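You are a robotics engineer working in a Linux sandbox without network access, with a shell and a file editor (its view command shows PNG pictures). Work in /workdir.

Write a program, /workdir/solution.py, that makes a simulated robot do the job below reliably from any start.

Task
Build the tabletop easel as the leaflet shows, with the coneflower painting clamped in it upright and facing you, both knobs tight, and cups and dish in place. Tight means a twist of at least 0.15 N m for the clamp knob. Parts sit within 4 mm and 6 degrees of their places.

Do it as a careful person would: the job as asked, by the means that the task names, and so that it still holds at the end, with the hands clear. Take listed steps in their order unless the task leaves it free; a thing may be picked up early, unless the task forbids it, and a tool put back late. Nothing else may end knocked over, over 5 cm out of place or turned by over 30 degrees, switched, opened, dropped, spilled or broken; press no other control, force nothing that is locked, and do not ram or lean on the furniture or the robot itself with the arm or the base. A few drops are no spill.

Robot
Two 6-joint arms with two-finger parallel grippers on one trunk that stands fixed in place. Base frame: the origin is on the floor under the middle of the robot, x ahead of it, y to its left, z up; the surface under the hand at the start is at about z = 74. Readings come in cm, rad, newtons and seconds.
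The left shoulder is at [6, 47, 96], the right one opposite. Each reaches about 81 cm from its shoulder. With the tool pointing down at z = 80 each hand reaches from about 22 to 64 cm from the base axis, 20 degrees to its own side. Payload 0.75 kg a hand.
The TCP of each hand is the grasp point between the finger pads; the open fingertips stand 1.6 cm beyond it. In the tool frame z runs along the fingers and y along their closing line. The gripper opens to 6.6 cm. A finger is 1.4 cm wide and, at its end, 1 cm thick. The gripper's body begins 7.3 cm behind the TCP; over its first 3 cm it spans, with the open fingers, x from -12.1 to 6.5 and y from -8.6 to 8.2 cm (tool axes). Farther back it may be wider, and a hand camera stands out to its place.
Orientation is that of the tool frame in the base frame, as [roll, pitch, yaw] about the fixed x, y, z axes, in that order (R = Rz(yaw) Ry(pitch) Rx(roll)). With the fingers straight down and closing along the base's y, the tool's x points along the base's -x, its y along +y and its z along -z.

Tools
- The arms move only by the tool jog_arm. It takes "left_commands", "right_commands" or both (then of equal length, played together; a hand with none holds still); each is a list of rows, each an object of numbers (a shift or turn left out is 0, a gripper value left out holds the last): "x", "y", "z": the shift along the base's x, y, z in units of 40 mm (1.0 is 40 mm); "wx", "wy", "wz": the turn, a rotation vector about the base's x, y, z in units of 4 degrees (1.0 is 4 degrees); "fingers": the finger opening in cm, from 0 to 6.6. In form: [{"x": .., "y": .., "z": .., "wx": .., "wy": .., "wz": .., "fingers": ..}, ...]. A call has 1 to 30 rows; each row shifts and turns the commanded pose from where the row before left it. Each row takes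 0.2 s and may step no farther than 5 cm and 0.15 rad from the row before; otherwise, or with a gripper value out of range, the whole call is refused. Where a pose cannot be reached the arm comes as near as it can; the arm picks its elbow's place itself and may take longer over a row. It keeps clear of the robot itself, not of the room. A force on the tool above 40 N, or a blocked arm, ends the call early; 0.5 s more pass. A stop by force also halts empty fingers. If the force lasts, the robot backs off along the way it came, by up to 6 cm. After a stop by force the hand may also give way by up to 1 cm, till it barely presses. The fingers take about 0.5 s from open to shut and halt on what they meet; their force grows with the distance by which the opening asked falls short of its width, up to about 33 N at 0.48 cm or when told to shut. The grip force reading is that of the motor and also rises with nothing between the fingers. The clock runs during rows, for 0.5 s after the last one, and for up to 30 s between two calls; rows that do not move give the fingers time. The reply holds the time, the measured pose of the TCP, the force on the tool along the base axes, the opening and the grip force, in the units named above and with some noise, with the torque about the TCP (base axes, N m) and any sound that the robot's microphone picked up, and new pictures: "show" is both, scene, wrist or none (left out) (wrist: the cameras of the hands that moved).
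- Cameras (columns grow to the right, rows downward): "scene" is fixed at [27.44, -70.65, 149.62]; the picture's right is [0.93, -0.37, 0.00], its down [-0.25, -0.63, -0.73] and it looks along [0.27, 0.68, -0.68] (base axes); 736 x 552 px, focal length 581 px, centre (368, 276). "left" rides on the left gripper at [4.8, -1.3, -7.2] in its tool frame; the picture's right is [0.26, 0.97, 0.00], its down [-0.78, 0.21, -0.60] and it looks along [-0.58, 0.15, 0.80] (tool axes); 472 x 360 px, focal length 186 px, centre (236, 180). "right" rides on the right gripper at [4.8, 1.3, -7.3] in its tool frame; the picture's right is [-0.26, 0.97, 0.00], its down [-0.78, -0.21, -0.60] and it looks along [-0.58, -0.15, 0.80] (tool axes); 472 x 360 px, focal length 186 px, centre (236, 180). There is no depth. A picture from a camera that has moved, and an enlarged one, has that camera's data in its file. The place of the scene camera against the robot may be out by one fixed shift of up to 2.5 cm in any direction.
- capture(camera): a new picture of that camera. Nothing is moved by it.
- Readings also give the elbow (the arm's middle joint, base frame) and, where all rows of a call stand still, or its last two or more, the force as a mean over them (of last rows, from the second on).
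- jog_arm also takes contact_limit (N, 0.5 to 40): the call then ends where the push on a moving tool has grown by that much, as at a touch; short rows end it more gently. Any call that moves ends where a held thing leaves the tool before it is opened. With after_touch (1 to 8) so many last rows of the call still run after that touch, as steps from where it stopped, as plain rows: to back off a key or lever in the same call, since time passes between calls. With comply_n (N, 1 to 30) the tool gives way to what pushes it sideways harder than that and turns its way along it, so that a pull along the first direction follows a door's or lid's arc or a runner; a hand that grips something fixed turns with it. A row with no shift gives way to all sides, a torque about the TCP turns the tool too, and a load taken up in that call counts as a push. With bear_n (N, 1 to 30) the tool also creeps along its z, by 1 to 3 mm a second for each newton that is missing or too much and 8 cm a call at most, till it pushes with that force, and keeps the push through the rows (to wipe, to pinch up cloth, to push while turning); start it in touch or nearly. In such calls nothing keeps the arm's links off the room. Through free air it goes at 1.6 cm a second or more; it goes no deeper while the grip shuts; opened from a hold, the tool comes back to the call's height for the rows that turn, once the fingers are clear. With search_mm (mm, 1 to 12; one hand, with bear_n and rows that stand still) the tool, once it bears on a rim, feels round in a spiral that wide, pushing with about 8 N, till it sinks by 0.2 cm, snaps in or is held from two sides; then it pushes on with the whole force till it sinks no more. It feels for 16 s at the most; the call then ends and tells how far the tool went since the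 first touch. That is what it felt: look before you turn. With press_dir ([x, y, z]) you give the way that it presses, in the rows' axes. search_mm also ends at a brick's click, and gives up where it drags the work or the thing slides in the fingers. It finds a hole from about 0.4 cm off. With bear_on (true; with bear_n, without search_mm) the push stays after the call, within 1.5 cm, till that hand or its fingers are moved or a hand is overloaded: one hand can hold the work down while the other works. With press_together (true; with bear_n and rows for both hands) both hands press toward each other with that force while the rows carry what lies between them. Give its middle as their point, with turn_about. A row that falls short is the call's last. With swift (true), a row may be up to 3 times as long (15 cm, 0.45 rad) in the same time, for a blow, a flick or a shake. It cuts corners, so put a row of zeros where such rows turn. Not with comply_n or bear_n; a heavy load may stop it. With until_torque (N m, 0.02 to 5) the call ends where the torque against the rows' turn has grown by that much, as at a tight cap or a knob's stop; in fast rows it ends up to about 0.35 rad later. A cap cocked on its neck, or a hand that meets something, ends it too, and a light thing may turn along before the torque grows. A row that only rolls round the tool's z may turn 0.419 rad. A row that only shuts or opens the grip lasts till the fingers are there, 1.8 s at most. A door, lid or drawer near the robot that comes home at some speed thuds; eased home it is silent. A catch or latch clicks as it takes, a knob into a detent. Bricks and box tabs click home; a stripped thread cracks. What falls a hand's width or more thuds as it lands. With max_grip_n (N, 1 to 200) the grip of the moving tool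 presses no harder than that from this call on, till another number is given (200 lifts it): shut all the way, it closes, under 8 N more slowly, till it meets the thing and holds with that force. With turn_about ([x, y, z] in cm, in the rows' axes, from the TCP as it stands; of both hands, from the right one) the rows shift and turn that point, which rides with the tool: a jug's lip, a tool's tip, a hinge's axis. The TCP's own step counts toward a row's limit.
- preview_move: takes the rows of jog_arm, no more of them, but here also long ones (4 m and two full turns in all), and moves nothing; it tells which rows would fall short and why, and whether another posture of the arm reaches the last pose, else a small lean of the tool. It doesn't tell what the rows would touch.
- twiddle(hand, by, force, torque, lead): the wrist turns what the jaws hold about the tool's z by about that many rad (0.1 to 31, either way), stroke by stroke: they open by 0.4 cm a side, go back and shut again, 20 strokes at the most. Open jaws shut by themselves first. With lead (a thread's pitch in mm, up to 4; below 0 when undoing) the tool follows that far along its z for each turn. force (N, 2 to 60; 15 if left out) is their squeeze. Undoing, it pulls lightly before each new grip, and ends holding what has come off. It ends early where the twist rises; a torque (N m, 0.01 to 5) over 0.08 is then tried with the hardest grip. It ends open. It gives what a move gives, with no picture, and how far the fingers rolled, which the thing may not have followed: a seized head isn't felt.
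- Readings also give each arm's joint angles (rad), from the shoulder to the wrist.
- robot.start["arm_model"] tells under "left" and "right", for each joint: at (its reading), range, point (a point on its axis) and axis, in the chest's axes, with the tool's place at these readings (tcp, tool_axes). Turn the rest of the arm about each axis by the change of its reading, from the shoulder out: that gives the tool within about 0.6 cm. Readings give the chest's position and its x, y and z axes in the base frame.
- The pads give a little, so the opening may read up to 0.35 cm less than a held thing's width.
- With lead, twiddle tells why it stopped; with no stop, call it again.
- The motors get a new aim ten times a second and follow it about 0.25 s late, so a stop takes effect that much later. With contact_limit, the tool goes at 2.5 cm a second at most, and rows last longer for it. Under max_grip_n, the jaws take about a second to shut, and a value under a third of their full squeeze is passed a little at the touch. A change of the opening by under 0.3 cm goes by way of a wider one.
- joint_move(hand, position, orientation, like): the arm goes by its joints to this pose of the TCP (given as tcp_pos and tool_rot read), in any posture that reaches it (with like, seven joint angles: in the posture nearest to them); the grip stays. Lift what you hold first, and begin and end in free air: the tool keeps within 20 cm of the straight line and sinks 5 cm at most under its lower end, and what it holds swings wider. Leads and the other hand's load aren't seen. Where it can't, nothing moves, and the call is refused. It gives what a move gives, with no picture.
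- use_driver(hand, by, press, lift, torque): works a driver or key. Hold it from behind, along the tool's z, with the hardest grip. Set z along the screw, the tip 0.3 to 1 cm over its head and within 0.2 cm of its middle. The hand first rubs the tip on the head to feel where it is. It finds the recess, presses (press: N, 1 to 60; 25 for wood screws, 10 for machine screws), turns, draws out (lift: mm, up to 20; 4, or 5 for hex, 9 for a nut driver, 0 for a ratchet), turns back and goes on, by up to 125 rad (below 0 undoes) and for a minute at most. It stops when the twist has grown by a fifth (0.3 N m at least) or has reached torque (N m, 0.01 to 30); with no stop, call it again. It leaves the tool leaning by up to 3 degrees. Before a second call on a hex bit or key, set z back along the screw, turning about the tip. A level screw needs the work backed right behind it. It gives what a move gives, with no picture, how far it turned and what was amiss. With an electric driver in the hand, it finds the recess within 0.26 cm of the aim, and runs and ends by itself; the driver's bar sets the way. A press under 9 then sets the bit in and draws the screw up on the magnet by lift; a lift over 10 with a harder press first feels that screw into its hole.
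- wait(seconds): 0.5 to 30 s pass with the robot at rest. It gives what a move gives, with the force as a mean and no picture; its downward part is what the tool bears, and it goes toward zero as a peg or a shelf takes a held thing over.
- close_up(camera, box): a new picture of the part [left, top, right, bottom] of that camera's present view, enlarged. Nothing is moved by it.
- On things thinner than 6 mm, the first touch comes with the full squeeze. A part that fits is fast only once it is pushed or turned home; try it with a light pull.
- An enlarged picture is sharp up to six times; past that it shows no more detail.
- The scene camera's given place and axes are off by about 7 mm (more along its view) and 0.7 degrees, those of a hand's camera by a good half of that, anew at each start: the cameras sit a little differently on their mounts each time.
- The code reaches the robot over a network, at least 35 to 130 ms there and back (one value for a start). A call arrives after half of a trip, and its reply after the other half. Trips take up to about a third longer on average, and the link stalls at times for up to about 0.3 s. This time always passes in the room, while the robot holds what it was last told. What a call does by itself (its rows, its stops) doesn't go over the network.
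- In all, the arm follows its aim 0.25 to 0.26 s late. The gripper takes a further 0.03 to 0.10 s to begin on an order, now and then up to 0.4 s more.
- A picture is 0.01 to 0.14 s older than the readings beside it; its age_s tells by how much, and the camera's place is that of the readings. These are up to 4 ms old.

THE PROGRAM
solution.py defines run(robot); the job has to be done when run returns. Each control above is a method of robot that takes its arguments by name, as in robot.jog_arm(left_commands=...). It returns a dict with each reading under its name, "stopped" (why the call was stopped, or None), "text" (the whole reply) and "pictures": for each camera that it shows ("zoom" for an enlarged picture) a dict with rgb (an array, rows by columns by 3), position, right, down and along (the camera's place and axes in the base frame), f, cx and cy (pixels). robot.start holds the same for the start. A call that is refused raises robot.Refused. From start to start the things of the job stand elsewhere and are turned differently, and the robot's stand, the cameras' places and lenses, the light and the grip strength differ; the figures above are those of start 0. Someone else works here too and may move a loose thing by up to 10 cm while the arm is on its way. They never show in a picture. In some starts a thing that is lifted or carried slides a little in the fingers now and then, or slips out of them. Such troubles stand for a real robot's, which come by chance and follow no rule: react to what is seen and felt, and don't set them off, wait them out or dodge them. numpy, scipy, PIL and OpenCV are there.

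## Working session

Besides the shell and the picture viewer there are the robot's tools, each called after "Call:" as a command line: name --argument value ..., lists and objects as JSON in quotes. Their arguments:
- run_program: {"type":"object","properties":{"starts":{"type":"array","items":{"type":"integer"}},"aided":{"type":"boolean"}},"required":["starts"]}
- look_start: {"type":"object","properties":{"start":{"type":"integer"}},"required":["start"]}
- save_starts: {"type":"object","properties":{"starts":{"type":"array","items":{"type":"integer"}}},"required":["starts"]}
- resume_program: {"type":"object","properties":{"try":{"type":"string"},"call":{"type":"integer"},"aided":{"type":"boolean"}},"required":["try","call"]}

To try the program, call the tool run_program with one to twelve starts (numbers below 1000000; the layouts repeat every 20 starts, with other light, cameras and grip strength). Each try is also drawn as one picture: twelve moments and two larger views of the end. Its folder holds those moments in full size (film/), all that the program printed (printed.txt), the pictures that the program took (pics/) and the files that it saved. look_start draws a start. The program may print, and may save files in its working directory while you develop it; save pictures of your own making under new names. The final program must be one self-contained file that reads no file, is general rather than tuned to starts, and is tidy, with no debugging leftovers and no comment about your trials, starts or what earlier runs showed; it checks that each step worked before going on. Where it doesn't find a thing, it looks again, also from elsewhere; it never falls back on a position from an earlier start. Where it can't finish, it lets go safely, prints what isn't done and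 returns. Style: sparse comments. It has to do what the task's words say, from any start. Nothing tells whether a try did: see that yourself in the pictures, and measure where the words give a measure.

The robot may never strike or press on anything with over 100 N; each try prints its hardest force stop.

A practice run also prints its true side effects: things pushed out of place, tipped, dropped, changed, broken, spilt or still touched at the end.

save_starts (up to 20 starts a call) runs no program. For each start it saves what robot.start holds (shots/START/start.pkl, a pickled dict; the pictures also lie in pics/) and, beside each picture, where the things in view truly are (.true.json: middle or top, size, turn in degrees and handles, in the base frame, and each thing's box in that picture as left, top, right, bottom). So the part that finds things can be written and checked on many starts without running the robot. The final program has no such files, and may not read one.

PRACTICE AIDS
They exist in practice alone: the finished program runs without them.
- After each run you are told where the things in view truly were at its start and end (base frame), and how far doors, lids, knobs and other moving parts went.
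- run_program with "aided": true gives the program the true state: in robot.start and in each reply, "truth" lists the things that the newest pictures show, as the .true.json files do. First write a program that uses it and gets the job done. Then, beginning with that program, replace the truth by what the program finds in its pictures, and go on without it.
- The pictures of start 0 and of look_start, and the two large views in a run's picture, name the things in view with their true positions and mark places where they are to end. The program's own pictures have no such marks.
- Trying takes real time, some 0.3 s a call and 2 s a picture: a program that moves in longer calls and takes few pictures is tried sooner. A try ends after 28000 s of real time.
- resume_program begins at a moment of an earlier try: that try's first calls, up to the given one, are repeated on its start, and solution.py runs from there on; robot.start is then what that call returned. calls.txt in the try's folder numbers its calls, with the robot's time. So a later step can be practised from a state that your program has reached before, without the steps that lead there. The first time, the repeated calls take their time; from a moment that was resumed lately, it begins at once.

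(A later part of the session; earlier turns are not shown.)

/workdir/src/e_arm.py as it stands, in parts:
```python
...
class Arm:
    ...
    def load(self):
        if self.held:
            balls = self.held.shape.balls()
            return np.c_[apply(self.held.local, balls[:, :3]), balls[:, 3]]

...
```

```bash
cd /workdir; cat src/e_arm.py; cat dev.py fake.py mont.py
```

```text
# ---------------------------------------------------------------- the arms

AXES = (Z, Y, Y, X, Y, X)
LINKS = (EYE, EYE, shift(5.955, 0, 30) @ turn(Y, -90), shift(30), EYE, EYE)
FLANGE = shift(19.97) @ turn(Y, 90)
PLAY = np.array([1.5, 12.5, 6.5, 2.5, 3.5, 2.0]) * 1e-3
GIVE = np.array([0, 2.6, 2.0, 9.0, 8.0, 0]) * 1e-3
WANDER = np.array([0.9, 0.9, 1.0, 1.5, 1.5, 1.2]) * 1e-3
PACE = np.array([3.0, 3.0, 2.5, 1.0, 1.2, 0.8])
OPEN = 6.6


def spin(axis, angles):
    i, j = (np.argmax(axis) + 1) % 3, (np.argmax(axis) + 2) % 3
    T = np.tile(EYE, np.shape(angles) + (1, 1))
    T[..., i, i] = T[..., j, j] = np.cos(angles)
    T[..., j, i], T[..., i, j] = np.sin(angles), -np.sin(angles)
    return T


def joint_frames(q):
    """The frames of the six joints and of the tool, from the shoulder."""
    frames = [EYE]
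    for j in range(6):
        frames.append(frames[-1] @ LINKS[j] @ spin(AXES[j], q[..., j]))
    return frames[1:] + [frames[-1] @ FLANGE]


def joint_angles(T):
    """Both wrist postures that put the tool at T, from the shoulder; NaN where it is out of reach."""
    wrist, upper = T[..., :3, 3] - 19.97 * T[..., :3, 2], np.hypot(5.955, 30)
    cosine = (np.sum(wrist ** 2, -1) - upper ** 2 - 900) / (60 * upper)
    bend = np.arccos(np.where(np.abs(cosine) < 1, cosine, np.nan))
    yaw, kink = np.arctan2(wrist[..., 1], wrist[..., 0]), np.arctan2(5.955, 30)
    lift = (np.arctan2(norm(wrist[..., :2], axis=-1), wrist[..., 2]) - kink
            - np.arctan2(30 * np.sin(bend), upper + 30 * cosine))
    M = (spin(Z, yaw) @ spin(Y, lift + bend + kink - np.pi / 2)).swapaxes(-1, -2) @ T @ spin(Y, -np.pi / 2)
    pitch = np.arccos(np.clip(M[..., 0, 0], -1, 1))
    return np.stack([np.stack([yaw, lift, bend + kink, np.arctan2(s * M[..., 1, 0], -s * M[..., 2, 0]), s * pitch,
                               np.arctan2(s * M[..., 0, 1], s * M[..., 0, 2])], -1) for s in (1, -1)], -2)


def leeway(q):
    """How far the joints are from their limits."""
    bracket = np.maximum(-np.cos(q[..., 5]) * np.sign(q[..., 4]), 0)
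    return np.nan_to_num(np.min([2.2 - np.abs(q[..., 0]), 1.2 - np.abs(q[..., 1]), q[..., 2] - 0.36, 2.75 - q[..., 2],
                                 3.0 - np.abs(q[..., 3]), 3.0 - np.abs(q[..., 5]), q[..., 4] + 1.8,
                                 2.1 - 0.45 * bracket - np.abs(q[..., 4])], 0), nan=-1)


def sag(q):
    """By how much each joint comes to rest short of its aim under the arm's weight."""
    frames = joint_frames(q)
    weights = ((1, apply(frames[1], (2, 0, 20)), 0.078), (2, apply(frames[2], (13, 0, 0)), 0.074),
               (5, apply(frames[6], (-1, 0, -11)), 0.088))
    moments = [sum(w * np.cross(p - frames[j][..., :3, 3], Z) for link, p, w in weights if link >= j) for j in range(6)]
    return GIVE * np.stack([np.sum(moments[j] * (frames[j][..., :3, :3] @ AXES[j]), -1) for j in range(6)], -1)


def joint_twists(frames):
    back = inv(frames[6])
    return np.array([adjoint(back @ f)[:, 3:] @ axis for f, axis in zip(frames, AXES)]).T


def as_rows(aims):
    T = joint_frames(np.array(aims))[6]
    steps = [np.r_[(b - a)[:3, 3] / 4, rotvec(b @ inv(a)) / DEG / 4] for a, b in zip(T, T[1:])]
    return [dict(zip(('x', 'y', 'z', 'wx', 'wy', 'wz'), map(float, step))) for step in steps]


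class Hand(Body):
    """The tool's frame: the joints' readings with a fixed and a wandering error for each."""

    def __init__(self, name, shape, shoulder):
        super().__init__(name, shape, parent=shoulder)
        self.q, self.trim = np.zeros(6), np.zeros(12)

    @property
    def error(self):
        return self.trim[:6] + self.trim[6:]

    def basis(self):
        return self.twists

    def move(self, step):
        self.trim = self.trim + step
        self.frames = joint_frames(self.q + self.error)
        self.local, self.twists = self.frames[6], np.tile(joint_twists(self.frames), 2)


class Arm:
    def __init__(self, robot, belief, side, trunk):
        self.robot, self.belief, self.side, self.name = robot, belief, side, 'left' if side > 0 else 'right'
        self.signs = np.array([-side, 1, 1, -side, 1, -side])
        self.root = shift(6, 47 * side, 96)
        self.shoulder = Body('shoulder', local=self.root, parent=trunk)
        self.hand = Hand(self.name + ' hand', gripper_shape(side), self.shoulder)
        self.camera = Body(self.name + ' camera', local=MOUNTS[side], parent=self.hand)
        self.tips = [Body('finger', TIPS[s], parent=self.hand) for s in SIDES]
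        self.fingers = [Body('finger', FINGERS[s], parent=self.hand) for s in SIDES]
        self.links = [Body('link', shape, parent=self.shoulder) for shape in (UPPER_ARM, FOREARM)]
        self.body_balls = np.vstack([self.hand.shape.balls() + (0, 0, 0, 0.5), WRIST_BALLS])
        belief.forget(self.shoulder, spread(0.3, 0.3))
        belief.forget(self.hand, np.diag(np.r_[np.array([0.7, 0.7, 0.7, 2.5, 2.5, 2.5]) * DEG, WANDER] ** 2))
        belief.forget(self.camera, spread(0.3, 0.45))
        self.read(robot.start)
        self.held, self.home, self.aim, self.pressing = None, None, self.q + sag(self.q), False

    @property
    def q(self):
        return self.hand.q

    @property
    def T(self):
        return self.hand.T

    @property
    def bodies(self):
        return [self.hand] + self.fingers + self.links

    def bodies_at(self, q, gap=OPEN):
        frames = [self.shoulder.T @ f for f in joint_frames(q + self.hand.error)]
        poses = [frames[6]] + [frames[6] @ shift(y=s * gap / 2) for s in SIDES] + frames[1:3]
        return [Body(body.name, body.shape, T) for body, T in zip(self.bodies, poses)]

    def read(self, reply):
        q = np.delete(reply[self.name + '_joint angles'], 2) * self.signs
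        tool = pose(reply[self.name + '_tcp_pos'], Rotation.from_euler('xyz', reply[self.name + '_tool_rot']).as_matrix())
        frames, weight = joint_frames(q), np.array([0.07, 0.07, 0.07, 1, 1, 1])
        J = joint_twists(frames) * weight[:, None]
        q = q + np.linalg.solve(J.T @ J + np.eye(6), J.T @ (weight * offset(inv(self.root @ frames[6]) @ tool)))
        self.gap, self.force = reply[self.name + '_finger_gap'], np.array(reply[self.name + '_force'])
        kept = np.r_[np.ones(6), np.full(6, np.exp(-norm(q - self.q) / 0.15))]
        slot, P = self.belief.slots[self.hand], self.belief.P
        P[slot] *= kept[:, None]
        P[:, slot] *= kept
        P[slot, slot] += np.diag((1 - kept ** 2) * np.r_[WANDER, WANDER] ** 2)
        self.hand.q = q
        self.hand.move((kept - 1) * self.hand.trim)
        for s, tip, finger in zip(SIDES, self.tips, self.fingers):
            tip.local = finger.local = shift(y=s * self.gap / 2)
        self.links[0].local, self.links[1].local = self.hand.frames[1:3]

    def fk(self, q):
        return self.shoulder.T @ joint_frames(q + self.hand.error)[6]

    def ik(self, T):
        return joint_angles(inv(self.shoulder.T) @ T) - self.hand.error

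    def hand_balls(self, gap):
        """Balls round the hand, in the tool's frame."""
        gap = np.asarray(gap, float)[..., None, None]
        fingers = [FINGER_BALLS * (1, s, 1, 1) + gap * (0, s / 2, 0, 0) for s in SIDES]
        return np.concatenate(fingers + [self.body_balls + 0 * gap], -2)

    def room(self, q, gap, bodies, load=None):
        """How near the arm comes to the bodies at each q; load is a held part's balls in the tool's frame."""
        frames = [self.shoulder.T @ f for f in joint_frames(q + self.hand.error)]
        groups = [(frames[6], self.hand_balls(gap)), (frames[2], FOREARM_BALLS)] + ([] if load is None else [(frames[6], load)])
        centres = np.concatenate([apply(T, balls[..., :3]) for T, balls in groups], -2)
        radii = np.concatenate([np.broadcast_to(balls[..., 3], T.shape[:-2] + balls.shape[-2:-1]) for T, balls in groups], -1)
        return clearance(centres, radii, bodies)

    def load(self):
        if self.held:
            balls = self.held.shape.balls()
            return np.c_[apply(self.held.local, balls[:, :3]), balls[:, 3]]

    def reach(self, tracks, gap, bodies, least=0.0):
        """For tracks of hand poses (N, W, 4, 4): the cost of each, infinite where it won't do, and its joint angles."""
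        q = self.ik(tracks)
        spare = np.minimum(leeway(q), np.abs(q[..., 4]) - 0.12).min(1)
        jump = np.abs(np.diff(q, axis=1, prepend=q[:, :1])).max((1, 3))
        cost = np.where((spare > 0.03) & (jump < 1.0), 0.12 / np.maximum(spare, 0.03) + jump
                        + 0.1 * np.abs(q[:, 0, :, 3]) ** 2 + 0.03 * np.abs(q[:, 0, :, 5]) ** 2, np.inf)
        q, cost = q[np.arange(len(q)), :, cost.argmin(1)], cost.min(1)
        gap, room = np.broadcast_to(gap, cost.shape), np.full(len(cost), 3.0)
        for w in range(q.shape[1]):
            ok = np.isfinite(cost) & (room > least)
            room[ok] = np.minimum(room[ok], self.room(q[ok, w], gap[ok], bodies))
        return np.where(room > least, cost + 0.25 / (np.maximum(room - least, 0) + 0.15), np.inf), q

    def route(self, goal, bodies):
        """A path to the joint angles goal that keeps clear of the bodies, by a lazily checked road map."""
        load, ends = self.load(), np.array([self.q, goal])
        near = np.minimum(self.room(ends, self.gap, bodies, load) - 0.1, 1.5)
        up = self.held.local[:3, 2] if self.held and self.held.name in ('cup', 'dish') else None
        level = 0 if up is None else min((self.fk(ends)[:, 2, :3] @ up).min() - 0.05, 0.8)

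        def free(q):
            away = norm((q[:, None] - ends) * PACE, axis=-1)
            ok = (leeway(q) > min(0, leeway(ends).min() - 0.01)) & (True if up is None else self.fk(q)[:, 2, :3] @ up > level)
            ok[ok] = self.room(q[ok], self.gap, bodies, load) > np.minimum((near + 1.5 * away).min(1), 1.5)[ok]
            return ok

        def passable(a, b):
            q = np.linspace(a, b, int(norm((b - a) * PACE) / 0.08) + 2)
            return free(q[::5]).all() and free(q).all()

        if passable(*ends):
            return [goal]
        for noise in (0.25, 0.5, 0.9):
            T = self.fk(ends)[:, None]
            lifted = self.ik(np.concatenate([shift(z=np.array([4, 9, 16])) @ T, T @ shift(z=np.array([-4, -9, -14]))], 1))
            mixed = ends[0] + np.clip(RANDOM.uniform(-0.2, 1.2, (500, 1)), 0, 1) * (ends[1] - ends[0])
            mixed += RANDOM.normal(size=(500, 6)) * noise * (0.6, 0.7, 0.7, 1, 1, 1) - (0, 0.8 * noise, 0, 0, 0, 0)
            nodes = np.vstack([lifted.reshape(-1, 6), mixed[:160 if up is None else 500]])
            nodes = np.vstack([ends, nodes[free(nodes)][:140]])
            lengths = norm((nodes[:, None] - nodes) * PACE, axis=-1)
            lengths, checked = lengths + 0.25 * lengths ** 1.5 + 0.6, set()
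            lengths[0, 1] = lengths[1, 0] = 0
            for _ in range(150):
                before, path = dijkstra(lengths, indices=0, return_predecessors=True)[1], [1]
                while path[0] > 0:
                    path.insert(0, before[path[0]])
                if path[0] < 0:
                    break
                for a, b in zip(path, path[1:]):
                    if (a, b) not in checked and not passable(nodes[a], nodes[b]):
                        lengths[a, b] = lengths[b, a] = 0
                        break
                    checked.add((a, b))
                else:
                    return list(nodes[path[1:]])
        raise Mishap('no clear way for the %s arm' % self.name)

    def line(self, poses, start=None):
        """Joint angles along straight lines of the hand through these poses."""
        path = [self.q if start is None else start]
        for T in np.reshape(poses, (-1, 4, 4)):
            here = self.fk(path[-1])
            count = int(max(apart(here, T)[0], apart(here, T)[1] / 4)) + 1
            for q in self.ik(blend(here, T, np.arange(1, count + 1) / count)):
                q = q[np.argmin(np.nan_to_num(norm(q - path[-1], axis=1), nan=9))]
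                if leeway(q) < -0.05 or np.abs(q - path[-1]).max() > 0.6:
                    raise Mishap('the %s arm cannot follow a line' % self.name)
                path.append(q)
        return path[1:]

    def aims(self, path, step):
        """Aims for the joints, row by row, that lead them along the path by their sag and friction."""
        knots = np.array([self.q] + list(path))
        fine = np.vstack([np.linspace(a, b, int(np.abs(b - a).max() / 0.02) + 1, endpoint=False)
                          for a, b in zip(knots, knots[1:])] + [knots[-1]])
        T = joint_frames(fine)[6]
        cm, degrees = apart(T[1:], T[:-1])
        run = np.r_[0, np.cumsum(np.max([cm, degrees / 2.2, np.abs(np.diff(fine, axis=0)).max(1) * 20], 0) + 1e-6)]
        ramp = np.minimum(np.arange(1, 600) * 0.34, 1) * step
        count = next(n for n in range(1, 600) if np.minimum(ramp[:n], ramp[n - 1::-1]).sum() >= run[-1])
        marks = np.r_[0, 0, np.cumsum(np.minimum(ramp[:count], ramp[count - 1::-1]))]
        q = np.stack([np.interp(marks * run[-1] / marks[-1], run, column) for column in fine.T], 1)
        lead = self.aim - sag(self.q) - self.q
        if not self.pressing:
            excess = lead - np.clip(lead, -PLAY, PLAY)
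            lead = lead - excess + np.clip(0.35 * excess, -0.002, 0.002)
        leads = [lead]
        for moving in np.diff(q[1:], axis=0)[np.r_[0, 0:count]]:
            leads.append(np.where(np.abs(moving) > 1e-5, np.sign(moving) * PLAY, np.clip(leads[-1], -PLAY, PLAY)))
        return q + sag(q) + leads

    def send(self, rows, **options):
        reply = self.robot.jog_arm(**{self.name + '_commands': rows}, **options)
        for arm in self.pair:
            arm.read(reply)
        if reply['stopped']:
            self.aim, self.pressing = self.q, False
            raise Mishap(reply['stopped'])

    def drive(self, aims, fingers=None, pressing=False):
        """Plays the aims, of which the first is the present one. While pressing, the arm's lag is taken as real."""
        rows, self.aim, self.pressing = as_rows(aims) + [{}], aims[-1], pressing
        if fingers is not None:
            rows[0]['fingers'] = float(np.clip(fingers, 0, OPEN))
        for part in np.array_split(rows, (len(rows) + 29) // 30):
            self.send(list(part))

    def follow(self, path, step=3.2, **options):
        self.drive(self.aims(path, step), **options)

    def settle(self, T, within=0.08, point=np.zeros(3), free=np.zeros(3), tries=6):
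        """Brings a point of the tool to its place for the pose T, any error along the direction free counting less."""
        for _ in range(tries):
            error = apply(self.T, point) - apply(T, point)
            if norm(error - 0.7 * free * (free @ error)) < within and apart(self.T, T)[1] < 8 * within:
                break
            q = self.line(T)[-1]
            aims = self.aims([np.where(np.abs(q - self.q) * PACE > 0.0012, q, self.q)], 1.5)
            # The controller passes over small changes of aim; a brief roll makes it take up the last one.
            self.drive(np.vstack([aims[:-1], aims[-1] - np.copysign((0, 0, 0, 0, 0, 0.02), aims[-1] - self.q), aims[-1]]))

    def slide(self, poses, step=1.5, **options):
        self.follow(self.line(poses), step, **options)

    def grip(self, gap, force=None):
        self.send([{'fingers': float(np.clip(gap, 0, OPEN))}], **({'max_grip_n': force} if force else {}))
import os
os.environ["OMP_NUM_THREADS"]=os.environ["OPENBLAS_NUM_THREADS"]="1"
import pickle,json,sys,os,glob,time
for f in sorted(glob.glob('/workdir/src/[a-x]_*.py')): exec(compile(open(f).read(),f,'exec'))
from mont import mont
np.set_printoptions(precision=3,suppress=True,linewidth=160)
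def draw(view,bodies,blockers=(),scale=1,gap=3):
    im=cv2.resize(np.ascontiguousarray(view.rgb[...,::-1]).astype(np.uint8),None,fx=scale,fy=scale,interpolation=cv2.INTER_CUBIC)
    for k,b in enumerate(bodies):
        uv=Outline(view,b,blockers,gap,2000).uv
        col=[(0,255,0),(255,255,0),(255,0,255),(255,0,0),(0,255,255)][k%5]
        for p in (uv+.5)*scale-.5: im[int(round(p[1])),int(round(p[0]))]=col; im[min(int(round(p[1]))+1,im.shape[0]-1),int(round(p[0]))]=col
    return im
from dev import *
class Fake:
    def __init__(s,n): s.start=pickle.load(open(f'/workdir/shots/{n}/start.pkl','rb'))
import sys,cv2,numpy as np
def mont(ims,cols,scale=1):
    h=max(i.shape[0] for i in ims);w=max(i.shape[1] for i in ims)
    rows=(len(ims)+cols-1)//cols
    M=np.zeros((rows*h,cols*w,3),np.uint8)
    for k,i in enumerate(ims):
        M[k//cols*h:k//cols*h+i.shape[0],k%cols*w:k%cols*w+i.shape[1]]=i
    if scale!=1: M=cv2.resize(M,None,fx=scale,fy=scale,interpolation=cv2.INTER_AREA if scale<1 else cv2.INTER_CUBIC)
    return M
if __name__=='__main__':
    out,cols,scale=sys.argv[1],int(sys.argv[2]),float(sys.argv[3])
    ims=[]
    for f in sys.argv[4:]:
        i=cv2.imread(f); cv2.putText(i,'/'.join(f.split('/')[-3:])[-34:],(3,14),0,.45,(0,255,255),1); ims.append(i)
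    cv2.imwrite(out,mont(ims,cols,scale))
```

Call:
run_program --starts '[0,1,8,10,13,14,17]' --aided true

```text
start 0: the program ran to its end; ended at 63 s after 39 calls; force stops 0; side effects: none; picture: runs/011_start0/film.png
truly, at the start (base frame, cm): easel base middle [44.8, -6.0, 78.3], turned -90.0 degrees; easel upright middle [48.7, 13.9, 76.6], turned -90.0 degrees; stop peg middle [55.1, -36.0, 76.8], turned 53.0 degrees; water cup middle [62.4, 38.9, 75.8], turned 91.0 degrees; easel upright middle [48.7, 8.9, 76.6], turned -90.0 degrees; stop peg middle [66.4, -11.7, 75.8], turned -93.0 degrees; water cup middle [68.1, 14.9, 76.5], turned 41.0 degrees; easel ledge middle [37.4, -29.5, 76.2], turned -90.0 degrees; coneflower painting middle [44.5, 26.7, 76.7], turned -90.0 degrees; top clamp middle [45.7, -33.0, 76.6], turned -81.0 degrees; head rail middle [73.9, -31.7, 74.6], turned 51.0 degrees; porcelain dish middle [59.1, -23.1, 76.0], turned 12.0 degrees; clamp knob middle [59.4, -9.2, 75.9], turned -13.0 degrees; clamp knob middle [60.2, -30.7, 75.9], turned 39.0 degrees; easel board middle [50.5, -6.0, 75.6], turned -90.0 degrees
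truly, at the end (base frame, cm): easel base middle [44.8, -6.0, 78.3], turned -90.0 degrees; easel upright middle [48.7, 13.9, 76.6], turned -90.0 degrees; stop peg middle [55.1, -36.0, 76.8], turned 53.0 degrees; water cup middle [62.4, 38.9, 75.8], turned 91.0 degrees; easel upright middle [48.7, 8.9, 76.6], turned -90.0 degrees; stop peg middle [66.4, -11.7, 75.8], turned -93.0 degrees; water cup middle [68.1, 14.9, 76.5], turned 41.0 degrees; easel ledge middle [37.4, -29.5, 76.2], turned -90.0 degrees; coneflower painting middle [44.5, 26.7, 76.7], turned -90.0 degrees; top clamp middle [45.7, -33.0, 76.6], turned -81.0 degrees; head rail middle [73.9, -31.7, 74.6], turned 51.0 degrees; porcelain dish middle [59.1, -23.1, 76.0], turned 12.0 degrees; clamp knob middle [59.4, -9.2, 75.9], turned -13.0 degrees; clamp knob middle [60.2, -30.7, 75.9], turned 39.0 degrees

start 1: the program ran to its end; ended at 53 s after 37 calls; force stops 0; side effects: none; picture: runs/011_start1/film.png
truly, at the start (base frame, cm): easel base middle [44.5, -6.6, 78.3], turned -91.0 degrees; easel upright middle [48.6, 13.2, 76.6], turned -91.0 degrees; stop peg middle [64.1, 9.8, 76.8], turned 42.0 degrees; water cup middle [67.1, 34.3, 76.9], turned -63.0 degrees; easel upright middle [48.6, 8.2, 76.6], turned -91.0 degrees; stop peg middle [70.6, -34.5, 75.7], turned -66.0 degrees; water cup middle [53.5, 39.3, 75.8], turned 31.0 degrees; easel ledge middle [34.6, -39.5, 76.2], turned 88.0 degrees; coneflower painting middle [61.1, 22.4, 75.3], turned -163.0 degrees; top clamp middle [53.0, -35.9, 75.9], turned -23.0 degrees; head rail middle [64.7, -31.8, 75.7], turned -85.0 degrees; porcelain dish middle [69.3, -12.4, 75.5], turned 9.0 degrees; clamp knob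 middle [48.0, 17.5, 75.9], turned 148.0 degrees; clamp knob middle [58.7, -23.2, 75.9], turned 69.0 degrees; easel board middle [50.2, -6.7, 75.6], turned -91.0 degrees
truly, at the end (base frame, cm): easel base middle [44.5, -6.6, 78.3], turned -91.0 degrees; easel upright middle [48.6, 13.2, 76.6], turned -91.0 degrees; stop peg middle [64.1, 9.8, 76.8], turned 42.0 degrees; water cup middle [67.1, 34.3, 76.9], turned -63.0 degrees; easel upright middle [48.6, 8.2, 76.6], turned -91.0 degrees; stop peg middle [70.6, -34.5, 75.7], turned -66.0 degrees; water cup middle [53.5, 39.3, 75.8], turned 31.0 degrees; easel ledge middle [34.6, -39.5, 76.2], turned 88.0 degrees; coneflower painting middle [61.1, 22.4, 75.3], turned -163.0 degrees; top clamp middle [53.0, -35.9, 75.9], turned -23.0 degrees; head rail middle [64.7, -31.8, 75.7], turned -85.0 degrees; porcelain dish middle [69.3, -12.4, 75.5], turned 9.0 degrees; clamp knob middle [48.0, 17.5, 75.9], turned 148.0 degrees; clamp knob middle [58.7, -23.2, 75.9], turned 69.0 degrees

start 8: the program ran to its end; ended at 57 s after 37 calls; force stops 0; side effects: none; picture: runs/011_start8/film.png
truly, at the start (base frame, cm): easel base middle [39.8, -1.0, 78.3], turned -90.0 degrees; easel upright middle [43.7, 18.9, 76.6], turned -90.0 degrees; stop peg middle [43.6, -14.2, 76.8], turned 72.0 degrees; water cup middle [59.2, 42.2, 76.5], turned 174.0 degrees; easel upright middle [43.7, 13.9, 76.6], turned -90.0 degrees; stop peg middle [61.9, 13.5, 76.8], turned -48.0 degrees; water cup middle [34.4, 39.1, 76.9], turned 29.0 degrees; easel ledge middle [34.3, -31.2, 76.2], turned -80.0 degrees; coneflower painting middle [47.9, 42.9, 75.1], turned 72.0 degrees; top clamp middle [51.8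, -32.5, 75.9], turned 74.0 degrees; head rail middle [72.0, -23.5, 74.6], turned -146.0 degrees; porcelain dish middle [35.4, -16.9, 76.0], turned 49.0 degrees; clamp knob middle [54.7, -2.4, 75.9], turned 160.0 degrees; clamp knob middle [63.5, -4.7, 74.8], turned 117.0 degrees; easel board middle [45.5, -1.0, 75.6], turned -90.0 degrees; tabletop easel leaflet middle [74.7, 32.5, 87.3], turned -90.0 degrees
truly, at the end (base frame, cm): easel base middle [39.8, -1.0, 78.3], turned -90.0 degrees; easel upright middle [43.7, 18.9, 76.6], turned -90.0 degrees; stop peg middle [43.6, -14.2, 76.8], turned 72.0 degrees; water cup middle [59.2, 42.2, 76.5], turned 174.0 degrees; easel upright middle [43.7, 13.9, 76.6], turned -90.0 degrees; stop peg middle [61.9, 13.5, 76.8], turned -48.0 degrees; water cup middle [34.4, 39.1, 76.9], turned 29.0 degrees; easel ledge middle [34.3, -31.2, 76.2], turned -80.0 degrees; coneflower painting middle [47.9, 42.9, 75.1], turned 72.0 degrees; top clamp middle [51.8, -32.5, 75.9], turned 74.0 degrees; head rail middle [72.0, -23.5, 74.6], turned -146.0 degrees; porcelain dish middle [35.4, -16.9, 76.0], turned 49.0 degrees; clamp knob middle [54.7, -2.4, 75.9], turned 160.0 degrees; clamp knob middle [63.5, -4.7, 74.8], turned 117.0 degrees

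start 10: the program ran to its end; ended at 63 s after 39 calls; force stops 0; side effects: none; picture: runs/011_start10/film.png
truly, at the start (base frame, cm): easel base middle [41.2, -2.0, 78.3], turned 176.0 degrees; easel upright middle [43.7, 18.9, 76.6], turned -90.0 degrees; stop peg middle [28.2, 18.0, 75.7], turned 113.0 degrees; water cup middle [50.1, 30.6, 76.9], turned -45.0 degrees; easel upright middle [43.7, 13.9, 76.6], turned -90.0 degrees; stop peg middle [60.6, 14.6, 76.8], turned 72.0 degrees; water cup middle [63.2, 9.3, 76.5], turned 121.0 degrees; easel ledge middle [32.4, -24.5, 76.2], turned -90.0 degrees; coneflower painting middle [39.5, 31.7, 76.7], turned -90.0 degrees; top clamp middle [42.5, -24.5, 76.7], turned -90.0 degrees; head rail middle [54.9, -31.3, 75.7], turned -168.0 degrees; porcelain dish middle [66.8, -20.3, 74.9], turned 74.0 degrees; clamp knob middle [30.5, 23.1, 75.9], turned -169.0 degrees; clamp knob middle [47.7, -18.9, 75.9], turned -154.0 degrees; easel board middle [45.5, -1.0, 75.6], turned -90.0 degrees
truly, at the end (base frame, cm): easel base middle [41.2, -2.0, 78.3], turned 176.0 degrees; easel upright middle [43.7, 18.9, 76.6], turned -90.0 degrees; stop peg middle [28.2, 18.0, 75.7], turned 113.0 degrees; water cup middle [50.1, 30.6, 76.9], turned -45.0 degrees; easel upright middle [43.7, 13.9, 76.6], turned -90.0 degrees; stop peg middle [60.6, 14.6, 76.8], turned 72.0 degrees; water cup middle [63.2, 9.3, 76.5], turned 121.0 degrees; easel ledge middle [32.4, -24.5, 76.2], turned -90.0 degrees; coneflower painting middle [39.5, 31.7, 76.7], turned -90.0 degrees; top clamp middle [42.5, -24.5, 76.7], turned -90.0 degrees; head rail middle [54.9, -31.3, 75.7], turned -168.0 degrees; porcelain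 dish middle [66.8, -20.3, 74.9], turned 74.0 degrees; clamp knob middle [30.5, 23.1, 75.9], turned -169.0 degrees; clamp knob middle [47.7, -18.9, 75.9], turned -154.0 degrees

start 13: the program ran to its end; ended at 55 s after 37 calls; force stops 0; side effects: none; picture: runs/011_start13/film.png
truly, at the start (base frame, cm): easel base middle [44.9, -6.0, 78.3], turned -90.0 degrees; easel upright middle [48.7, 13.9, 76.6], turned -90.0 degrees; stop peg middle [56.7, 27.0, 76.8], turned -102.0 degrees; water cup middle [60.5, 41.8, 75.8], turned -54.0 degrees; easel upright middle [48.7, 8.9, 76.6], turned -90.0 degrees; stop peg middle [32.9, 2.0, 75.7], turned 86.0 degrees; water cup middle [49.0, 38.3, 75.8], turned -6.0 degrees; easel ledge middle [34.1, -26.7, 76.2], turned 92.0 degrees; coneflower painting middle [44.5, 26.7, 76.7], turned -90.0 degrees; top clamp middle [45.4, -36.4, 76.6], turned -76.0 degrees; head rail middle [54.5, -29.5, 75.7], turned -90.0 degrees; porcelain dish middle [63.4, -34.7, 76.0], turned -128.0 degrees; clamp knob middle [64.3, 30.5, 75.9], turned 7.0 degrees; clamp knob middle [68.8, 15.9, 75.2], turned 89.0 degrees; easel board middle [50.5, -6.0, 75.6], turned -90.0 degrees; tabletop easel leaflet middle [84.8, 28.7, 87.3], turned -85.0 degrees
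truly, at the end (base frame, cm): easel base middle [44.9, -6.0, 78.3], turned -90.0 degrees; easel upright middle [48.7, 13.9, 76.6], turned -90.0 degrees; stop peg middle [56.7, 27.0, 76.8], turned -102.0 degrees; water cup middle [60.5, 41.8, 75.8], turned -54.0 degrees; easel upright middle [48.7, 8.9, 76.6], turned -90.0 degrees; stop peg middle [32.9, 2.0, 75.7], turned 86.0 degrees; water cup middle [49.0, 38.3, 75.8], turned -6.0 degrees; easel ledge middle [34.1, -26.7, 76.2], turned 92.0 degrees; coneflower painting middle [44.5, 26.7, 76.7], turned -90.0 degrees; top clamp middle [45.4, -36.4, 76.6], turned -76.0 degrees; head rail middle [54.5, -29.5, 75.7], turned -90.0 degrees; porcelain dish middle [63.4, -34.7, 76.0], turned -128.0 degrees; clamp knob middle [64.3, 30.5, 75.9], turned 7.0 degrees; clamp knob middle [68.8, 15.9, 75.2], turned 89.0 degrees

start 14: the program ran to its end; ended at 58 s after 38 calls; force stops 0; side effects: none; picture: runs/011_start14/film.png
truly, at the start (base frame, cm): easel base middle [39.9, -1.0, 78.3], turned -90.0 degrees; easel upright middle [43.7, 18.9, 76.6], turned -90.0 degrees; stop peg middle [65.2, 27.8, 75.7], turned -175.0 degrees; water cup middle [63.4, 17.4, 76.5], turned 77.0 degrees; easel upright middle [43.7, 13.9, 76.6], turned -90.0 degrees; stop peg middle [64.0, -16.0, 75.7], turned 70.0 degrees; water cup middle [50.7, 29.3, 76.9], turned 79.0 degrees; easel ledge middle [32.2, -30.3, 76.2], turned 65.0 degrees; coneflower painting middle [50.6, 42.1, 75.2], turned 95.0 degrees; top clamp middle [42.5, -24.5, 76.7], turned -90.0 degrees; head rail middle [65.8, -32.1, 74.6], turned 87.0 degrees; porcelain dish middle [67.4, -8.0, 74.9], turned 57.0 degrees; clamp knob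 middle [26.9, -0.1, 74.8], turned -157.0 degrees; clamp knob middle [64.2, 5.3, 75.2], turned -93.0 degrees; easel board middle [45.5, -1.0, 75.6], turned -90.0 degrees; tabletop easel leaflet middle [78.4, 36.2, 87.3], turned -90.0 degrees
truly, at the end (base frame, cm): easel base middle [39.9, -1.0, 78.3], turned -90.0 degrees; easel upright middle [43.7, 18.9, 76.6], turned -90.0 degrees; stop peg middle [65.2, 27.8, 75.7], turned -175.0 degrees; water cup middle [63.4, 17.4, 76.5], turned 77.0 degrees; easel upright middle [43.7, 13.9, 76.6], turned -90.0 degrees; stop peg middle [64.0, -16.0, 75.7], turned 70.0 degrees; water cup middle [50.7, 29.3, 76.9], turned 79.0 degrees; easel ledge middle [32.2, -30.3, 76.2], turned 65.0 degrees; coneflower painting middle [50.6, 42.1, 75.2], turned 95.0 degrees; top clamp middle [42.5, -24.5, 76.7], turned -90.0 degrees; head rail middle [65.8, -32.1, 74.6], turned 87.0 degrees; porcelain dish middle [67.4, -8.0, 74.9], turned 57.0 degrees; clamp knob middle [26.9, -0.1, 74.8], turned -157.0 degrees; clamp knob middle [64.2, 5.3, 75.2], turned -93.0 degrees

start 17: the program ran to its end; ended at 54 s after 37 calls; force stops 0; side effects: none; picture: runs/011_start17/film.png
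truly, at the start (base frame, cm): easel base middle [38.9, 4.3, 78.3], turned -90.0 degrees; easel upright middle [42.6, 24.2, 76.6], turned -90.0 degrees; stop peg middle [59.5, -18.2, 76.8], turned 120.0 degrees; water cup middle [58.7, 39.7, 76.9], turned 84.0 degrees; easel upright middle [42.6, 19.2, 76.6], turned -90.0 degrees; stop peg middle [40.1, 31.1, 76.8], turned 158.0 degrees; water cup middle [60.1, 25.7, 76.9], turned 175.0 degrees; easel ledge middle [31.6, -19.3, 76.2], turned -90.0 degrees; coneflower painting middle [43.8, 47.1, 75.2], turned -41.0 degrees; top clamp middle [41.7, -19.2, 76.7], turned -90.0 degrees; head rail middle [51.4, -20.5, 75.7], turned -119.0 degrees; porcelain dish middle [64.8, -4.1, 75.5], turned -143.0 degrees; clamp knob middle [65.5, 32.8, 74.8], turned 176.0 degrees; clamp knob middle [54.2, -6.7, 75.9], turned 112.0 degrees; easel board middle [44.5, 4.3, 75.6], turned -90.0 degrees
truly, at the end (base frame, cm): easel base middle [38.9, 4.3, 78.3], turned -90.0 degrees; easel upright middle [42.6, 24.2, 76.6], turned -90.0 degrees; stop peg middle [59.5, -18.2, 76.8], turned 120.0 degrees; water cup middle [58.7, 39.7, 76.9], turned 84.0 degrees; easel upright middle [42.6, 19.2, 76.6], turned -90.0 degrees; stop peg middle [40.1, 31.1, 76.8], turned 158.0 degrees; water cup middle [60.1, 25.7, 76.9], turned 175.0 degrees; easel ledge middle [31.6, -19.3, 76.2], turned -90.0 degrees; coneflower painting middle [43.8, 47.1, 75.2], turned -41.0 degrees; top clamp middle [41.7, -19.2, 76.7], turned -90.0 degrees; head rail middle [51.4, -20.5, 75.7], turned -119.0 degrees; porcelain dish middle [64.8, -4.1, 75.5], turned -143.0 degrees; clamp knob middle [65.5, 32.8, 74.8], turned 176.0 degrees; clamp knob middle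 [54.2, -6.7, 75.9], turned 112.0 degrees
```

```bash
cd /workdir; ls runs | tail -8; grep -v fit runs/011_start*/log.txt | cut -c1-200; tail -30 runs/011_start0/log.txt
```

```text
010_start0
011_start0
011_start1
011_start10
011_start13
011_start14
011_start17
011_start8
runs/011_start0/log.txt:3 11| board [ 0.7 -0.   0.   0.   0.   0. ]
runs/011_start0/log.txt:21 30| err [-1.04 -0.1   0.07  4.9   0.23  1.29] [0.1  0.1  0.09 0.25 0.23 0.23]
runs/011_start0/log.txt:37 55| err [ 0.36  0.16  0.22 -1.54  0.61  2.28] [0.09 0.1  0.09 0.23 0.24 0.24]
runs/011_start0/log.txt:39 63| CHECKPOINT end cpu 7
runs/011_start1/log.txt:3 8| board [-0.41  0.69  0.    0.    0.    0.02]
runs/011_start1/log.txt:21 28| err [ 0.6   0.04 -0.12 -4.06  1.71  2.74] [0.1  0.11 0.09 0.24 0.23 0.23]
runs/011_start1/log.txt:36 48| err [ 0.18 -0.2   0.1  -0.96  0.48 -0.15] [0.11 0.11 0.1  0.25 0.26 0.24]
runs/011_start1/log.txt:37 53| CHECKPOINT end cpu 7
runs/011_start10/log.txt:4 11| board [0.8 1.3 0.  0.  0.  0. ]
runs/011_start10/log.txt:22 31| err [-0.29 -0.08  0.08  0.5  -1.13  4.38] [0.1  0.1  0.09 0.24 0.23 0.22]
runs/011_start10/log.txt:38 56| err [ 0.08  0.27  0.22 -2.35  2.49  0.59] [0.1  0.1  0.09 0.24 0.23 0.23]
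runs/011_start10/log.txt:39 63| CHECKPOINT end cpu 7
runs/011_start13/log.txt:3 9| board [1.4 1.4 0.  0.  0.  0. ]
runs/011_start13/log.txt:21 29| err [-0.02 -0.19  0.06  0.32 -2.38 -4.47] [0.12 0.11 0.1  0.25 0.27 0.23]
runs/011_start13/log.txt:36 50| err [-1.15  0.03 -0.07  3.08  2.21  0.58] [0.1  0.1  0.09 0.26 0.26 0.25]
runs/011_start13/log.txt:37 55| CHECKPOINT end cpu 8
runs/011_start14/log.txt:4 10| board [1.5 2.  0.  0.  0.  0. ]
runs/011_start14/log.txt:22 31| err [-0.36 -0.17  0.31  2.47  1.59 -0.04] [0.11 0.1  0.09 0.23 0.23 0.23]
runs/011_start14/log.txt:37 53| err [-0.17  0.09 -0.01  0.49  2.4   2.19] [0.1  0.11 0.1  0.25 0.24 0.24]
runs/011_start14/log.txt:38 58| CHECKPOINT end cpu 8
runs/011_start17/log.txt:3 9| board [-0.3 -0.5  0.   0.   0.   0. ]
runs/011_start17/log.txt:21 30| err [ 0.35  0.    0.47 -2.54  1.13  0.26] [0.11 0.12 0.1  0.25 0.26 0.23]
runs/011_start17/log.txt:36 50| err [-0.28  0.09 -0.01  1.62  0.96  0.09] [0.11 0.12 0.09 0.24 0.25 0.22]
runs/011_start17/log.txt:37 54| CHECKPOINT end cpu 9
runs/011_start8/log.txt:3 8| board [-0.6 -0.1  0.   0.   0.   0. ]
runs/011_start8/log.txt:21 28| err [ 0.39 -0.09  0.12 -2.1   0.4  -0.6 ] [0.08 0.09 0.09 0.23 0.25 0.23]
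runs/011_start8/log.txt:36 51| err [-0.07  0.01  0.12 -0.   -0.02  0.62] [0.11 0.11 0.1  0.25 0.27 0.24]
runs/011_start8/log.txt:37 57| CHECKPOINT end cpu 6
3 11|   fit [3] board+rests 0.64 n512 moved 0.00 0.0  0.13s
3 11| board [ 0.7 -0.   0.   0.   0.   0. ]
4 11|   fit [4] board+rests+base 0.81 n692 moved 0.28 0.2  0.25s
5 11|   fit [5] board+rests+base 0.78 n729 moved 0.06 0.1  0.06s
6 11|   fit [6] board+rests+base 0.70 n780 moved 0.03 0.0  0.06s
7 11|   fit [7] board+rests+base 0.65 n659 moved 0.01 0.0  0.05s
10 15|   fit [10] finger+finger 0.88 n210 moved 0.00 0.0  0.09s
13 17|   fit [13] finger+finger 0.95 n262 moved 0.00 0.0  0.06s
15 22|   fit [15] board+rests+base 0.62 n538 moved 0.02 0.0  0.19s
17 25|   fit [17] board+rests+base 0.67 n554 moved 0.03 0.0  0.10s
19 28|   fit [19] board+rests+base 0.49 n223 moved 0.01 0.0  0.04s
21 30|   fit [21] board+rests+base 0.52 n254 moved 0.02 0.0  0.04s
21 30| err [-1.04 -0.1   0.07  4.9   0.23  1.29] [0.1  0.1  0.09 0.25 0.23 0.23]
25 37|   fit [25] finger+finger 0.89 n217 moved 0.00 0.0  0.08s
28 39|   fit [28] finger+finger 0.93 n264 moved 0.00 0.0  0.07s
31 47|   fit [31] board+rests+base 0.74 n470 moved 0.01 0.0  0.16s
33 50|   fit [33] board+rests+base 0.80 n438 moved 0.01 0.0  0.10s
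35 53|   fit [35] board+rests+base 0.87 n130 moved 0.00 0.0  0.04s
37 55|   fit [37] board+rests+base 0.87 n113 moved 0.00 0.0  0.03s
37 55| err [ 0.36  0.16  0.22 -1.54  0.61  2.28] [0.09 0.1  0.09 0.23 0.24 0.24]
39 63| CHECKPOINT end cpu 7
```

```bash
cd /workdir; cd runs/011_start14/d; python ../../../mont.py ../../../v/a.png 2 1 4.png 5.png 6.png 7.png 2>/dev/null; ls; cd /workdir; python - <<'E'
import pickle,glob
for f in sorted(glob.glob('runs/011_start14/d/*.pkl'),key=lambda s:int(s.split('/')[-1][:-4])):
    d=pickle.load(open(f,'rb')); print(f,d['cam'],round(d['meta']['f']),len(d['truth'] or []))
d=pickle.load(open('runs/011_start14/d/4.pkl','rb'))
print(d['truth'][0]); print([t for t in d['truth'] if 'knob' in t['name']])
E
```

```text
11.after
11.pkl
11.png
14.after
14.pkl
14.png
16.after
16.pkl
16.png
18.after
18.pkl
18.png
20.after
20.pkl
20.png
22.after
22.pkl
22.png
26.after
26.pkl
26.png
29.after
29.pkl
29.png
31.after
31.pkl
31.png
33.after
33.pkl
33.png
35.after
35.pkl
35.png
37.after
37.pkl
37.png
4.after
4.pkl
4.png
5.after
5.pkl
5.png
6.after
6.pkl
6.png
7.after
7.pkl
7.png
8.after
8.pkl
8.png
runs/011_start14/d/4.pkl scene 758 14
runs/011_start14/d/5.pkl scene 1574 14
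runs/011_start14/d/6.pkl scene 1828 14
runs/011_start14/d/7.pkl scene 2106 14
runs/011_start14/d/8.pkl scene 2306 14
runs/011_start14/d/11.pkl left 186 14
runs/011_start14/d/14.pkl left 186 14
runs/011_start14/d/16.pkl left 186 15
runs/011_start14/d/18.pkl left 186 16
runs/011_start14/d/20.pkl left 186 16
runs/011_start14/d/22.pkl left 186 15
runs/011_start14/d/26.pkl right 186 14
runs/011_start14/d/29.pkl right 186 14
runs/011_start14/d/31.pkl right 186 15
runs/011_start14/d/33.pkl right 186 15
runs/011_start14/d/35.pkl right 186 15
runs/011_start14/d/37.pkl right 186 14
{'name': 'easel base', 'centre': [39.9, -1.0, 78.3], 'size': [21.0, 19.3, 6.3], 'yaw': -90.0, 'tilt': 0, 'foot_top_z': [75.1, 81.4]}
[{'name': 'clamp knob', 'centre': [26.9, -0.1, 74.8], 'size': [2.7, 2.7, 1.6], 'yaw': -157.0, 'tilt': 0, 'foot_top_z': [74.0, 75.6]}, {'name': 'clamp knob', 'centre': [64.2, 5.3, 75.2], 'size': [2.7, 2.7, 1.6], 'yaw': -93.0, 'tilt': 90, 'foot_top_z': [73.5, 77.0]}]
```

```bash
cd /workdir; D=runs/011_start14/d; python mont.py v/a.png 2 1 $D/5.png $D/6.png $D/7.png $D/8.png; python mont.py v/b.png 4 1 $D/{16,18,20,22,31,33,35,37}.png
```

```text
(no output)
```

View /workdir/v/a.png

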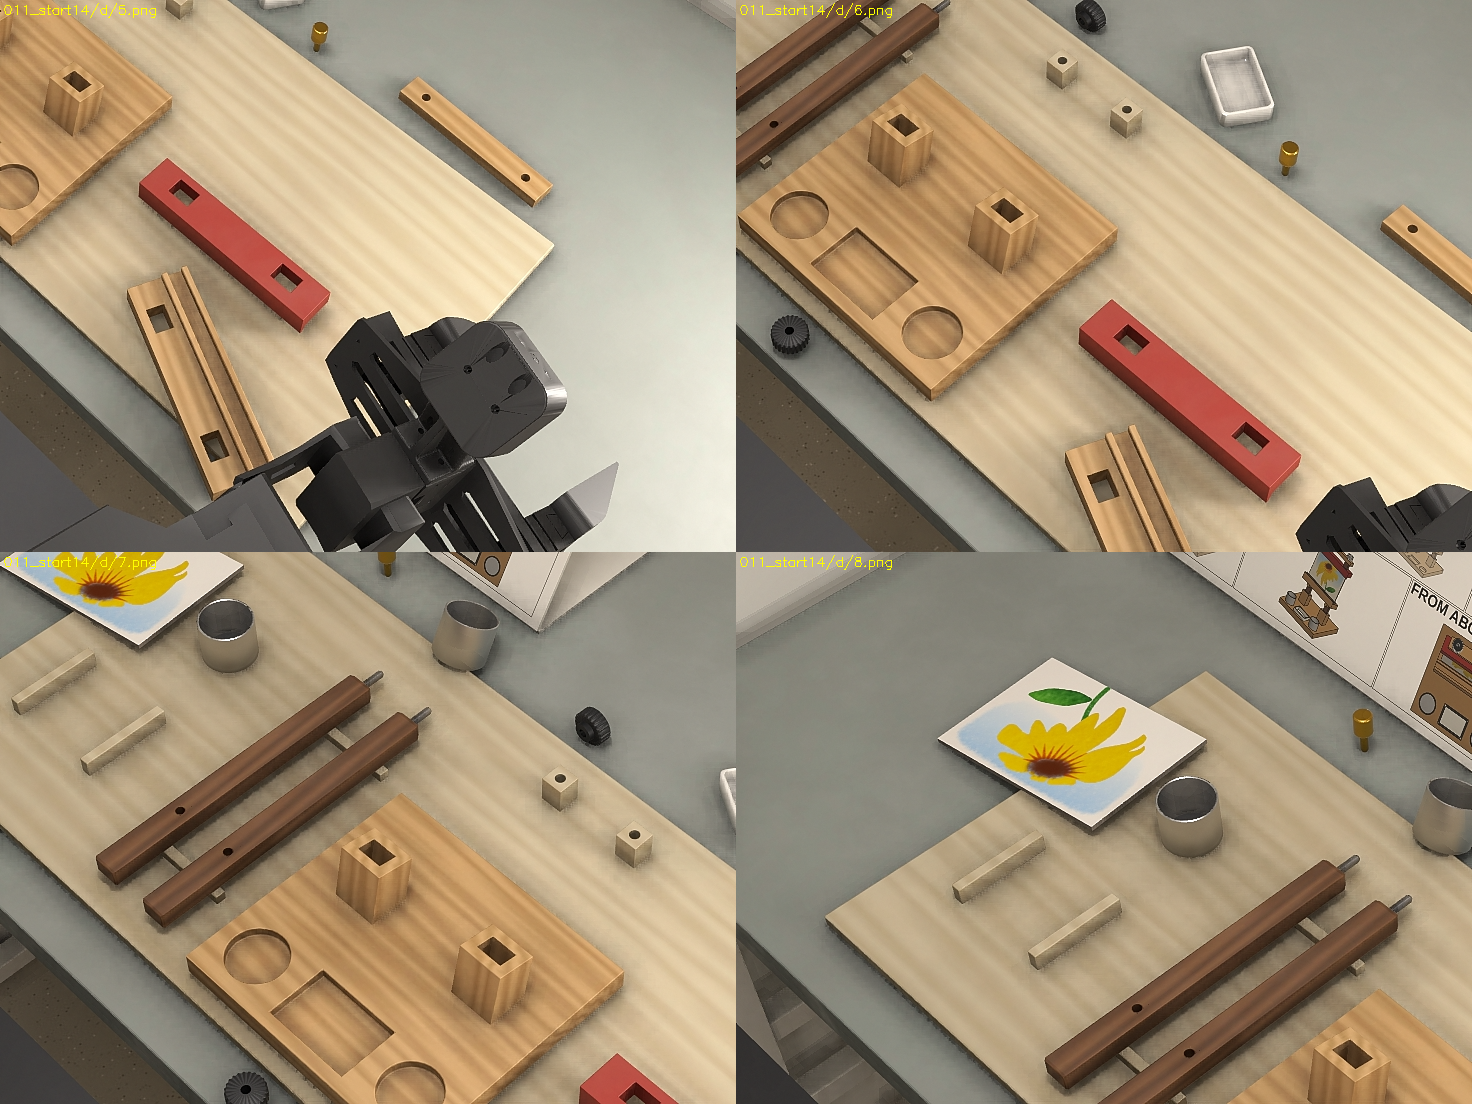

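View /workdir/v/b.png

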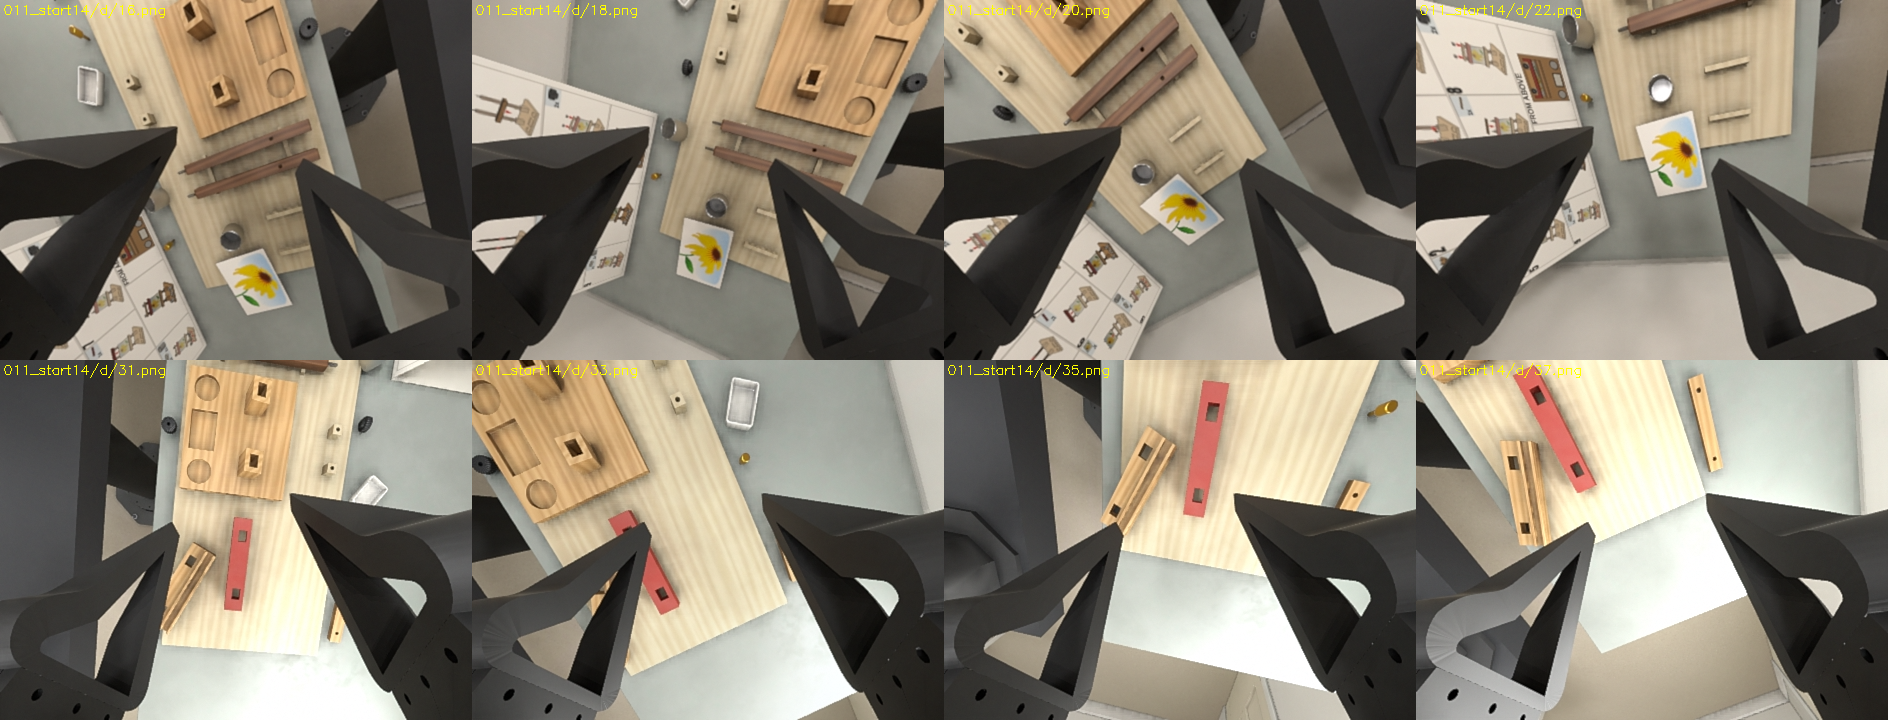

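```bash
cd /workdir; python - <<'E'
import pickle,glob,json,numpy as np
for r in sorted(glob.glob('runs/011_start*')):
    L=None;B=None
    for f in glob.glob(r+'/d/*.pkl'):
        for t in pickle.load(open(f,'rb'))['truth'] or []:
            if 'leaflet' in t['name']: L=t
            if t['name']=='easel board': B=t
    print(r,L,np.round(np.array(L['centre'])-B['centre'],1) if L else None)
names=set()
for f in glob.glob('runs/011_*/d/*.pkl'):
    for t in pickle.load(open(f,'rb'))['truth'] or []: names.add(t['name'])
print(names)
E
python mont.py v/a.png 3 0.85 runs/011_start{0,1,8,10,13,17}/d/$(echo 3).png 2>/dev/null; for s in 0 1 8 10 13 17; do ls runs/011_start$s/d/*.png | sort -t/ -k4 -n | head -1; done > v/l.txt; python mont.py v/a.png 3 0.85 $(cat v/l.txt)
```

```text
runs/011_start0 {'name': 'tabletop easel leaflet', 'centre': [83.4, 28.5, 87.3], 'size': [42.0, 19.3, 26.5], 'yaw': -87.0, 'tilt': 0, 'foot_top_z': [74.0, 100.5]} [32.9 34.5 11.7]
runs/011_start1 {'name': 'tabletop easel leaflet', 'centre': [86.2, 25.8, 87.3], 'size': [42.0, 19.3, 26.5], 'yaw': -91.0, 'tilt': 0, 'foot_top_z': [74.0, 100.5]} [36.  32.5 11.7]
runs/011_start10 {'name': 'tabletop easel leaflet', 'centre': [76.7, 40.1, 87.3], 'size': [42.0, 19.3, 26.5], 'yaw': -82.0, 'tilt': 0, 'foot_top_z': [74.0, 100.5]} [31.2 41.1 11.7]
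runs/011_start13 {'name': 'tabletop easel leaflet', 'centre': [84.8, 28.7, 87.3], 'size': [42.0, 19.3, 26.5], 'yaw': -85.0, 'tilt': 0, 'foot_top_z': [74.0, 100.5]} [34.3 34.7 11.7]
runs/011_start14 {'name': 'tabletop easel leaflet', 'centre': [78.4, 36.2, 87.3], 'size': [42.0, 19.3, 26.5], 'yaw': -90.0, 'tilt': 0, 'foot_top_z': [74.0, 100.5]} [32.9 37.2 11.7]
runs/011_start17 {'name': 'tabletop easel leaflet', 'centre': [79.5, 33.3, 87.3], 'size': [42.0, 19.3, 26.5], 'yaw': -92.0, 'tilt': 0, 'foot_top_z': [74.0, 100.5]} [35.  29.  11.7]
runs/011_start8 {'name': 'tabletop easel leaflet', 'centre': [74.7, 32.5, 87.3], 'size': [42.0, 19.3, 26.5], 'yaw': -90.0, 'tilt': 0, 'foot_top_z': [74.0, 100.5]} [29.2 33.5 11.7]
{'top clamp', 'easel ledge', 'easel base', 'tabletop easel leaflet', 'stop peg', 'water cup', 'coneflower painting', 'head rail', 'porcelain dish', 'clamp knob', 'easel board', 'easel upright'}
```

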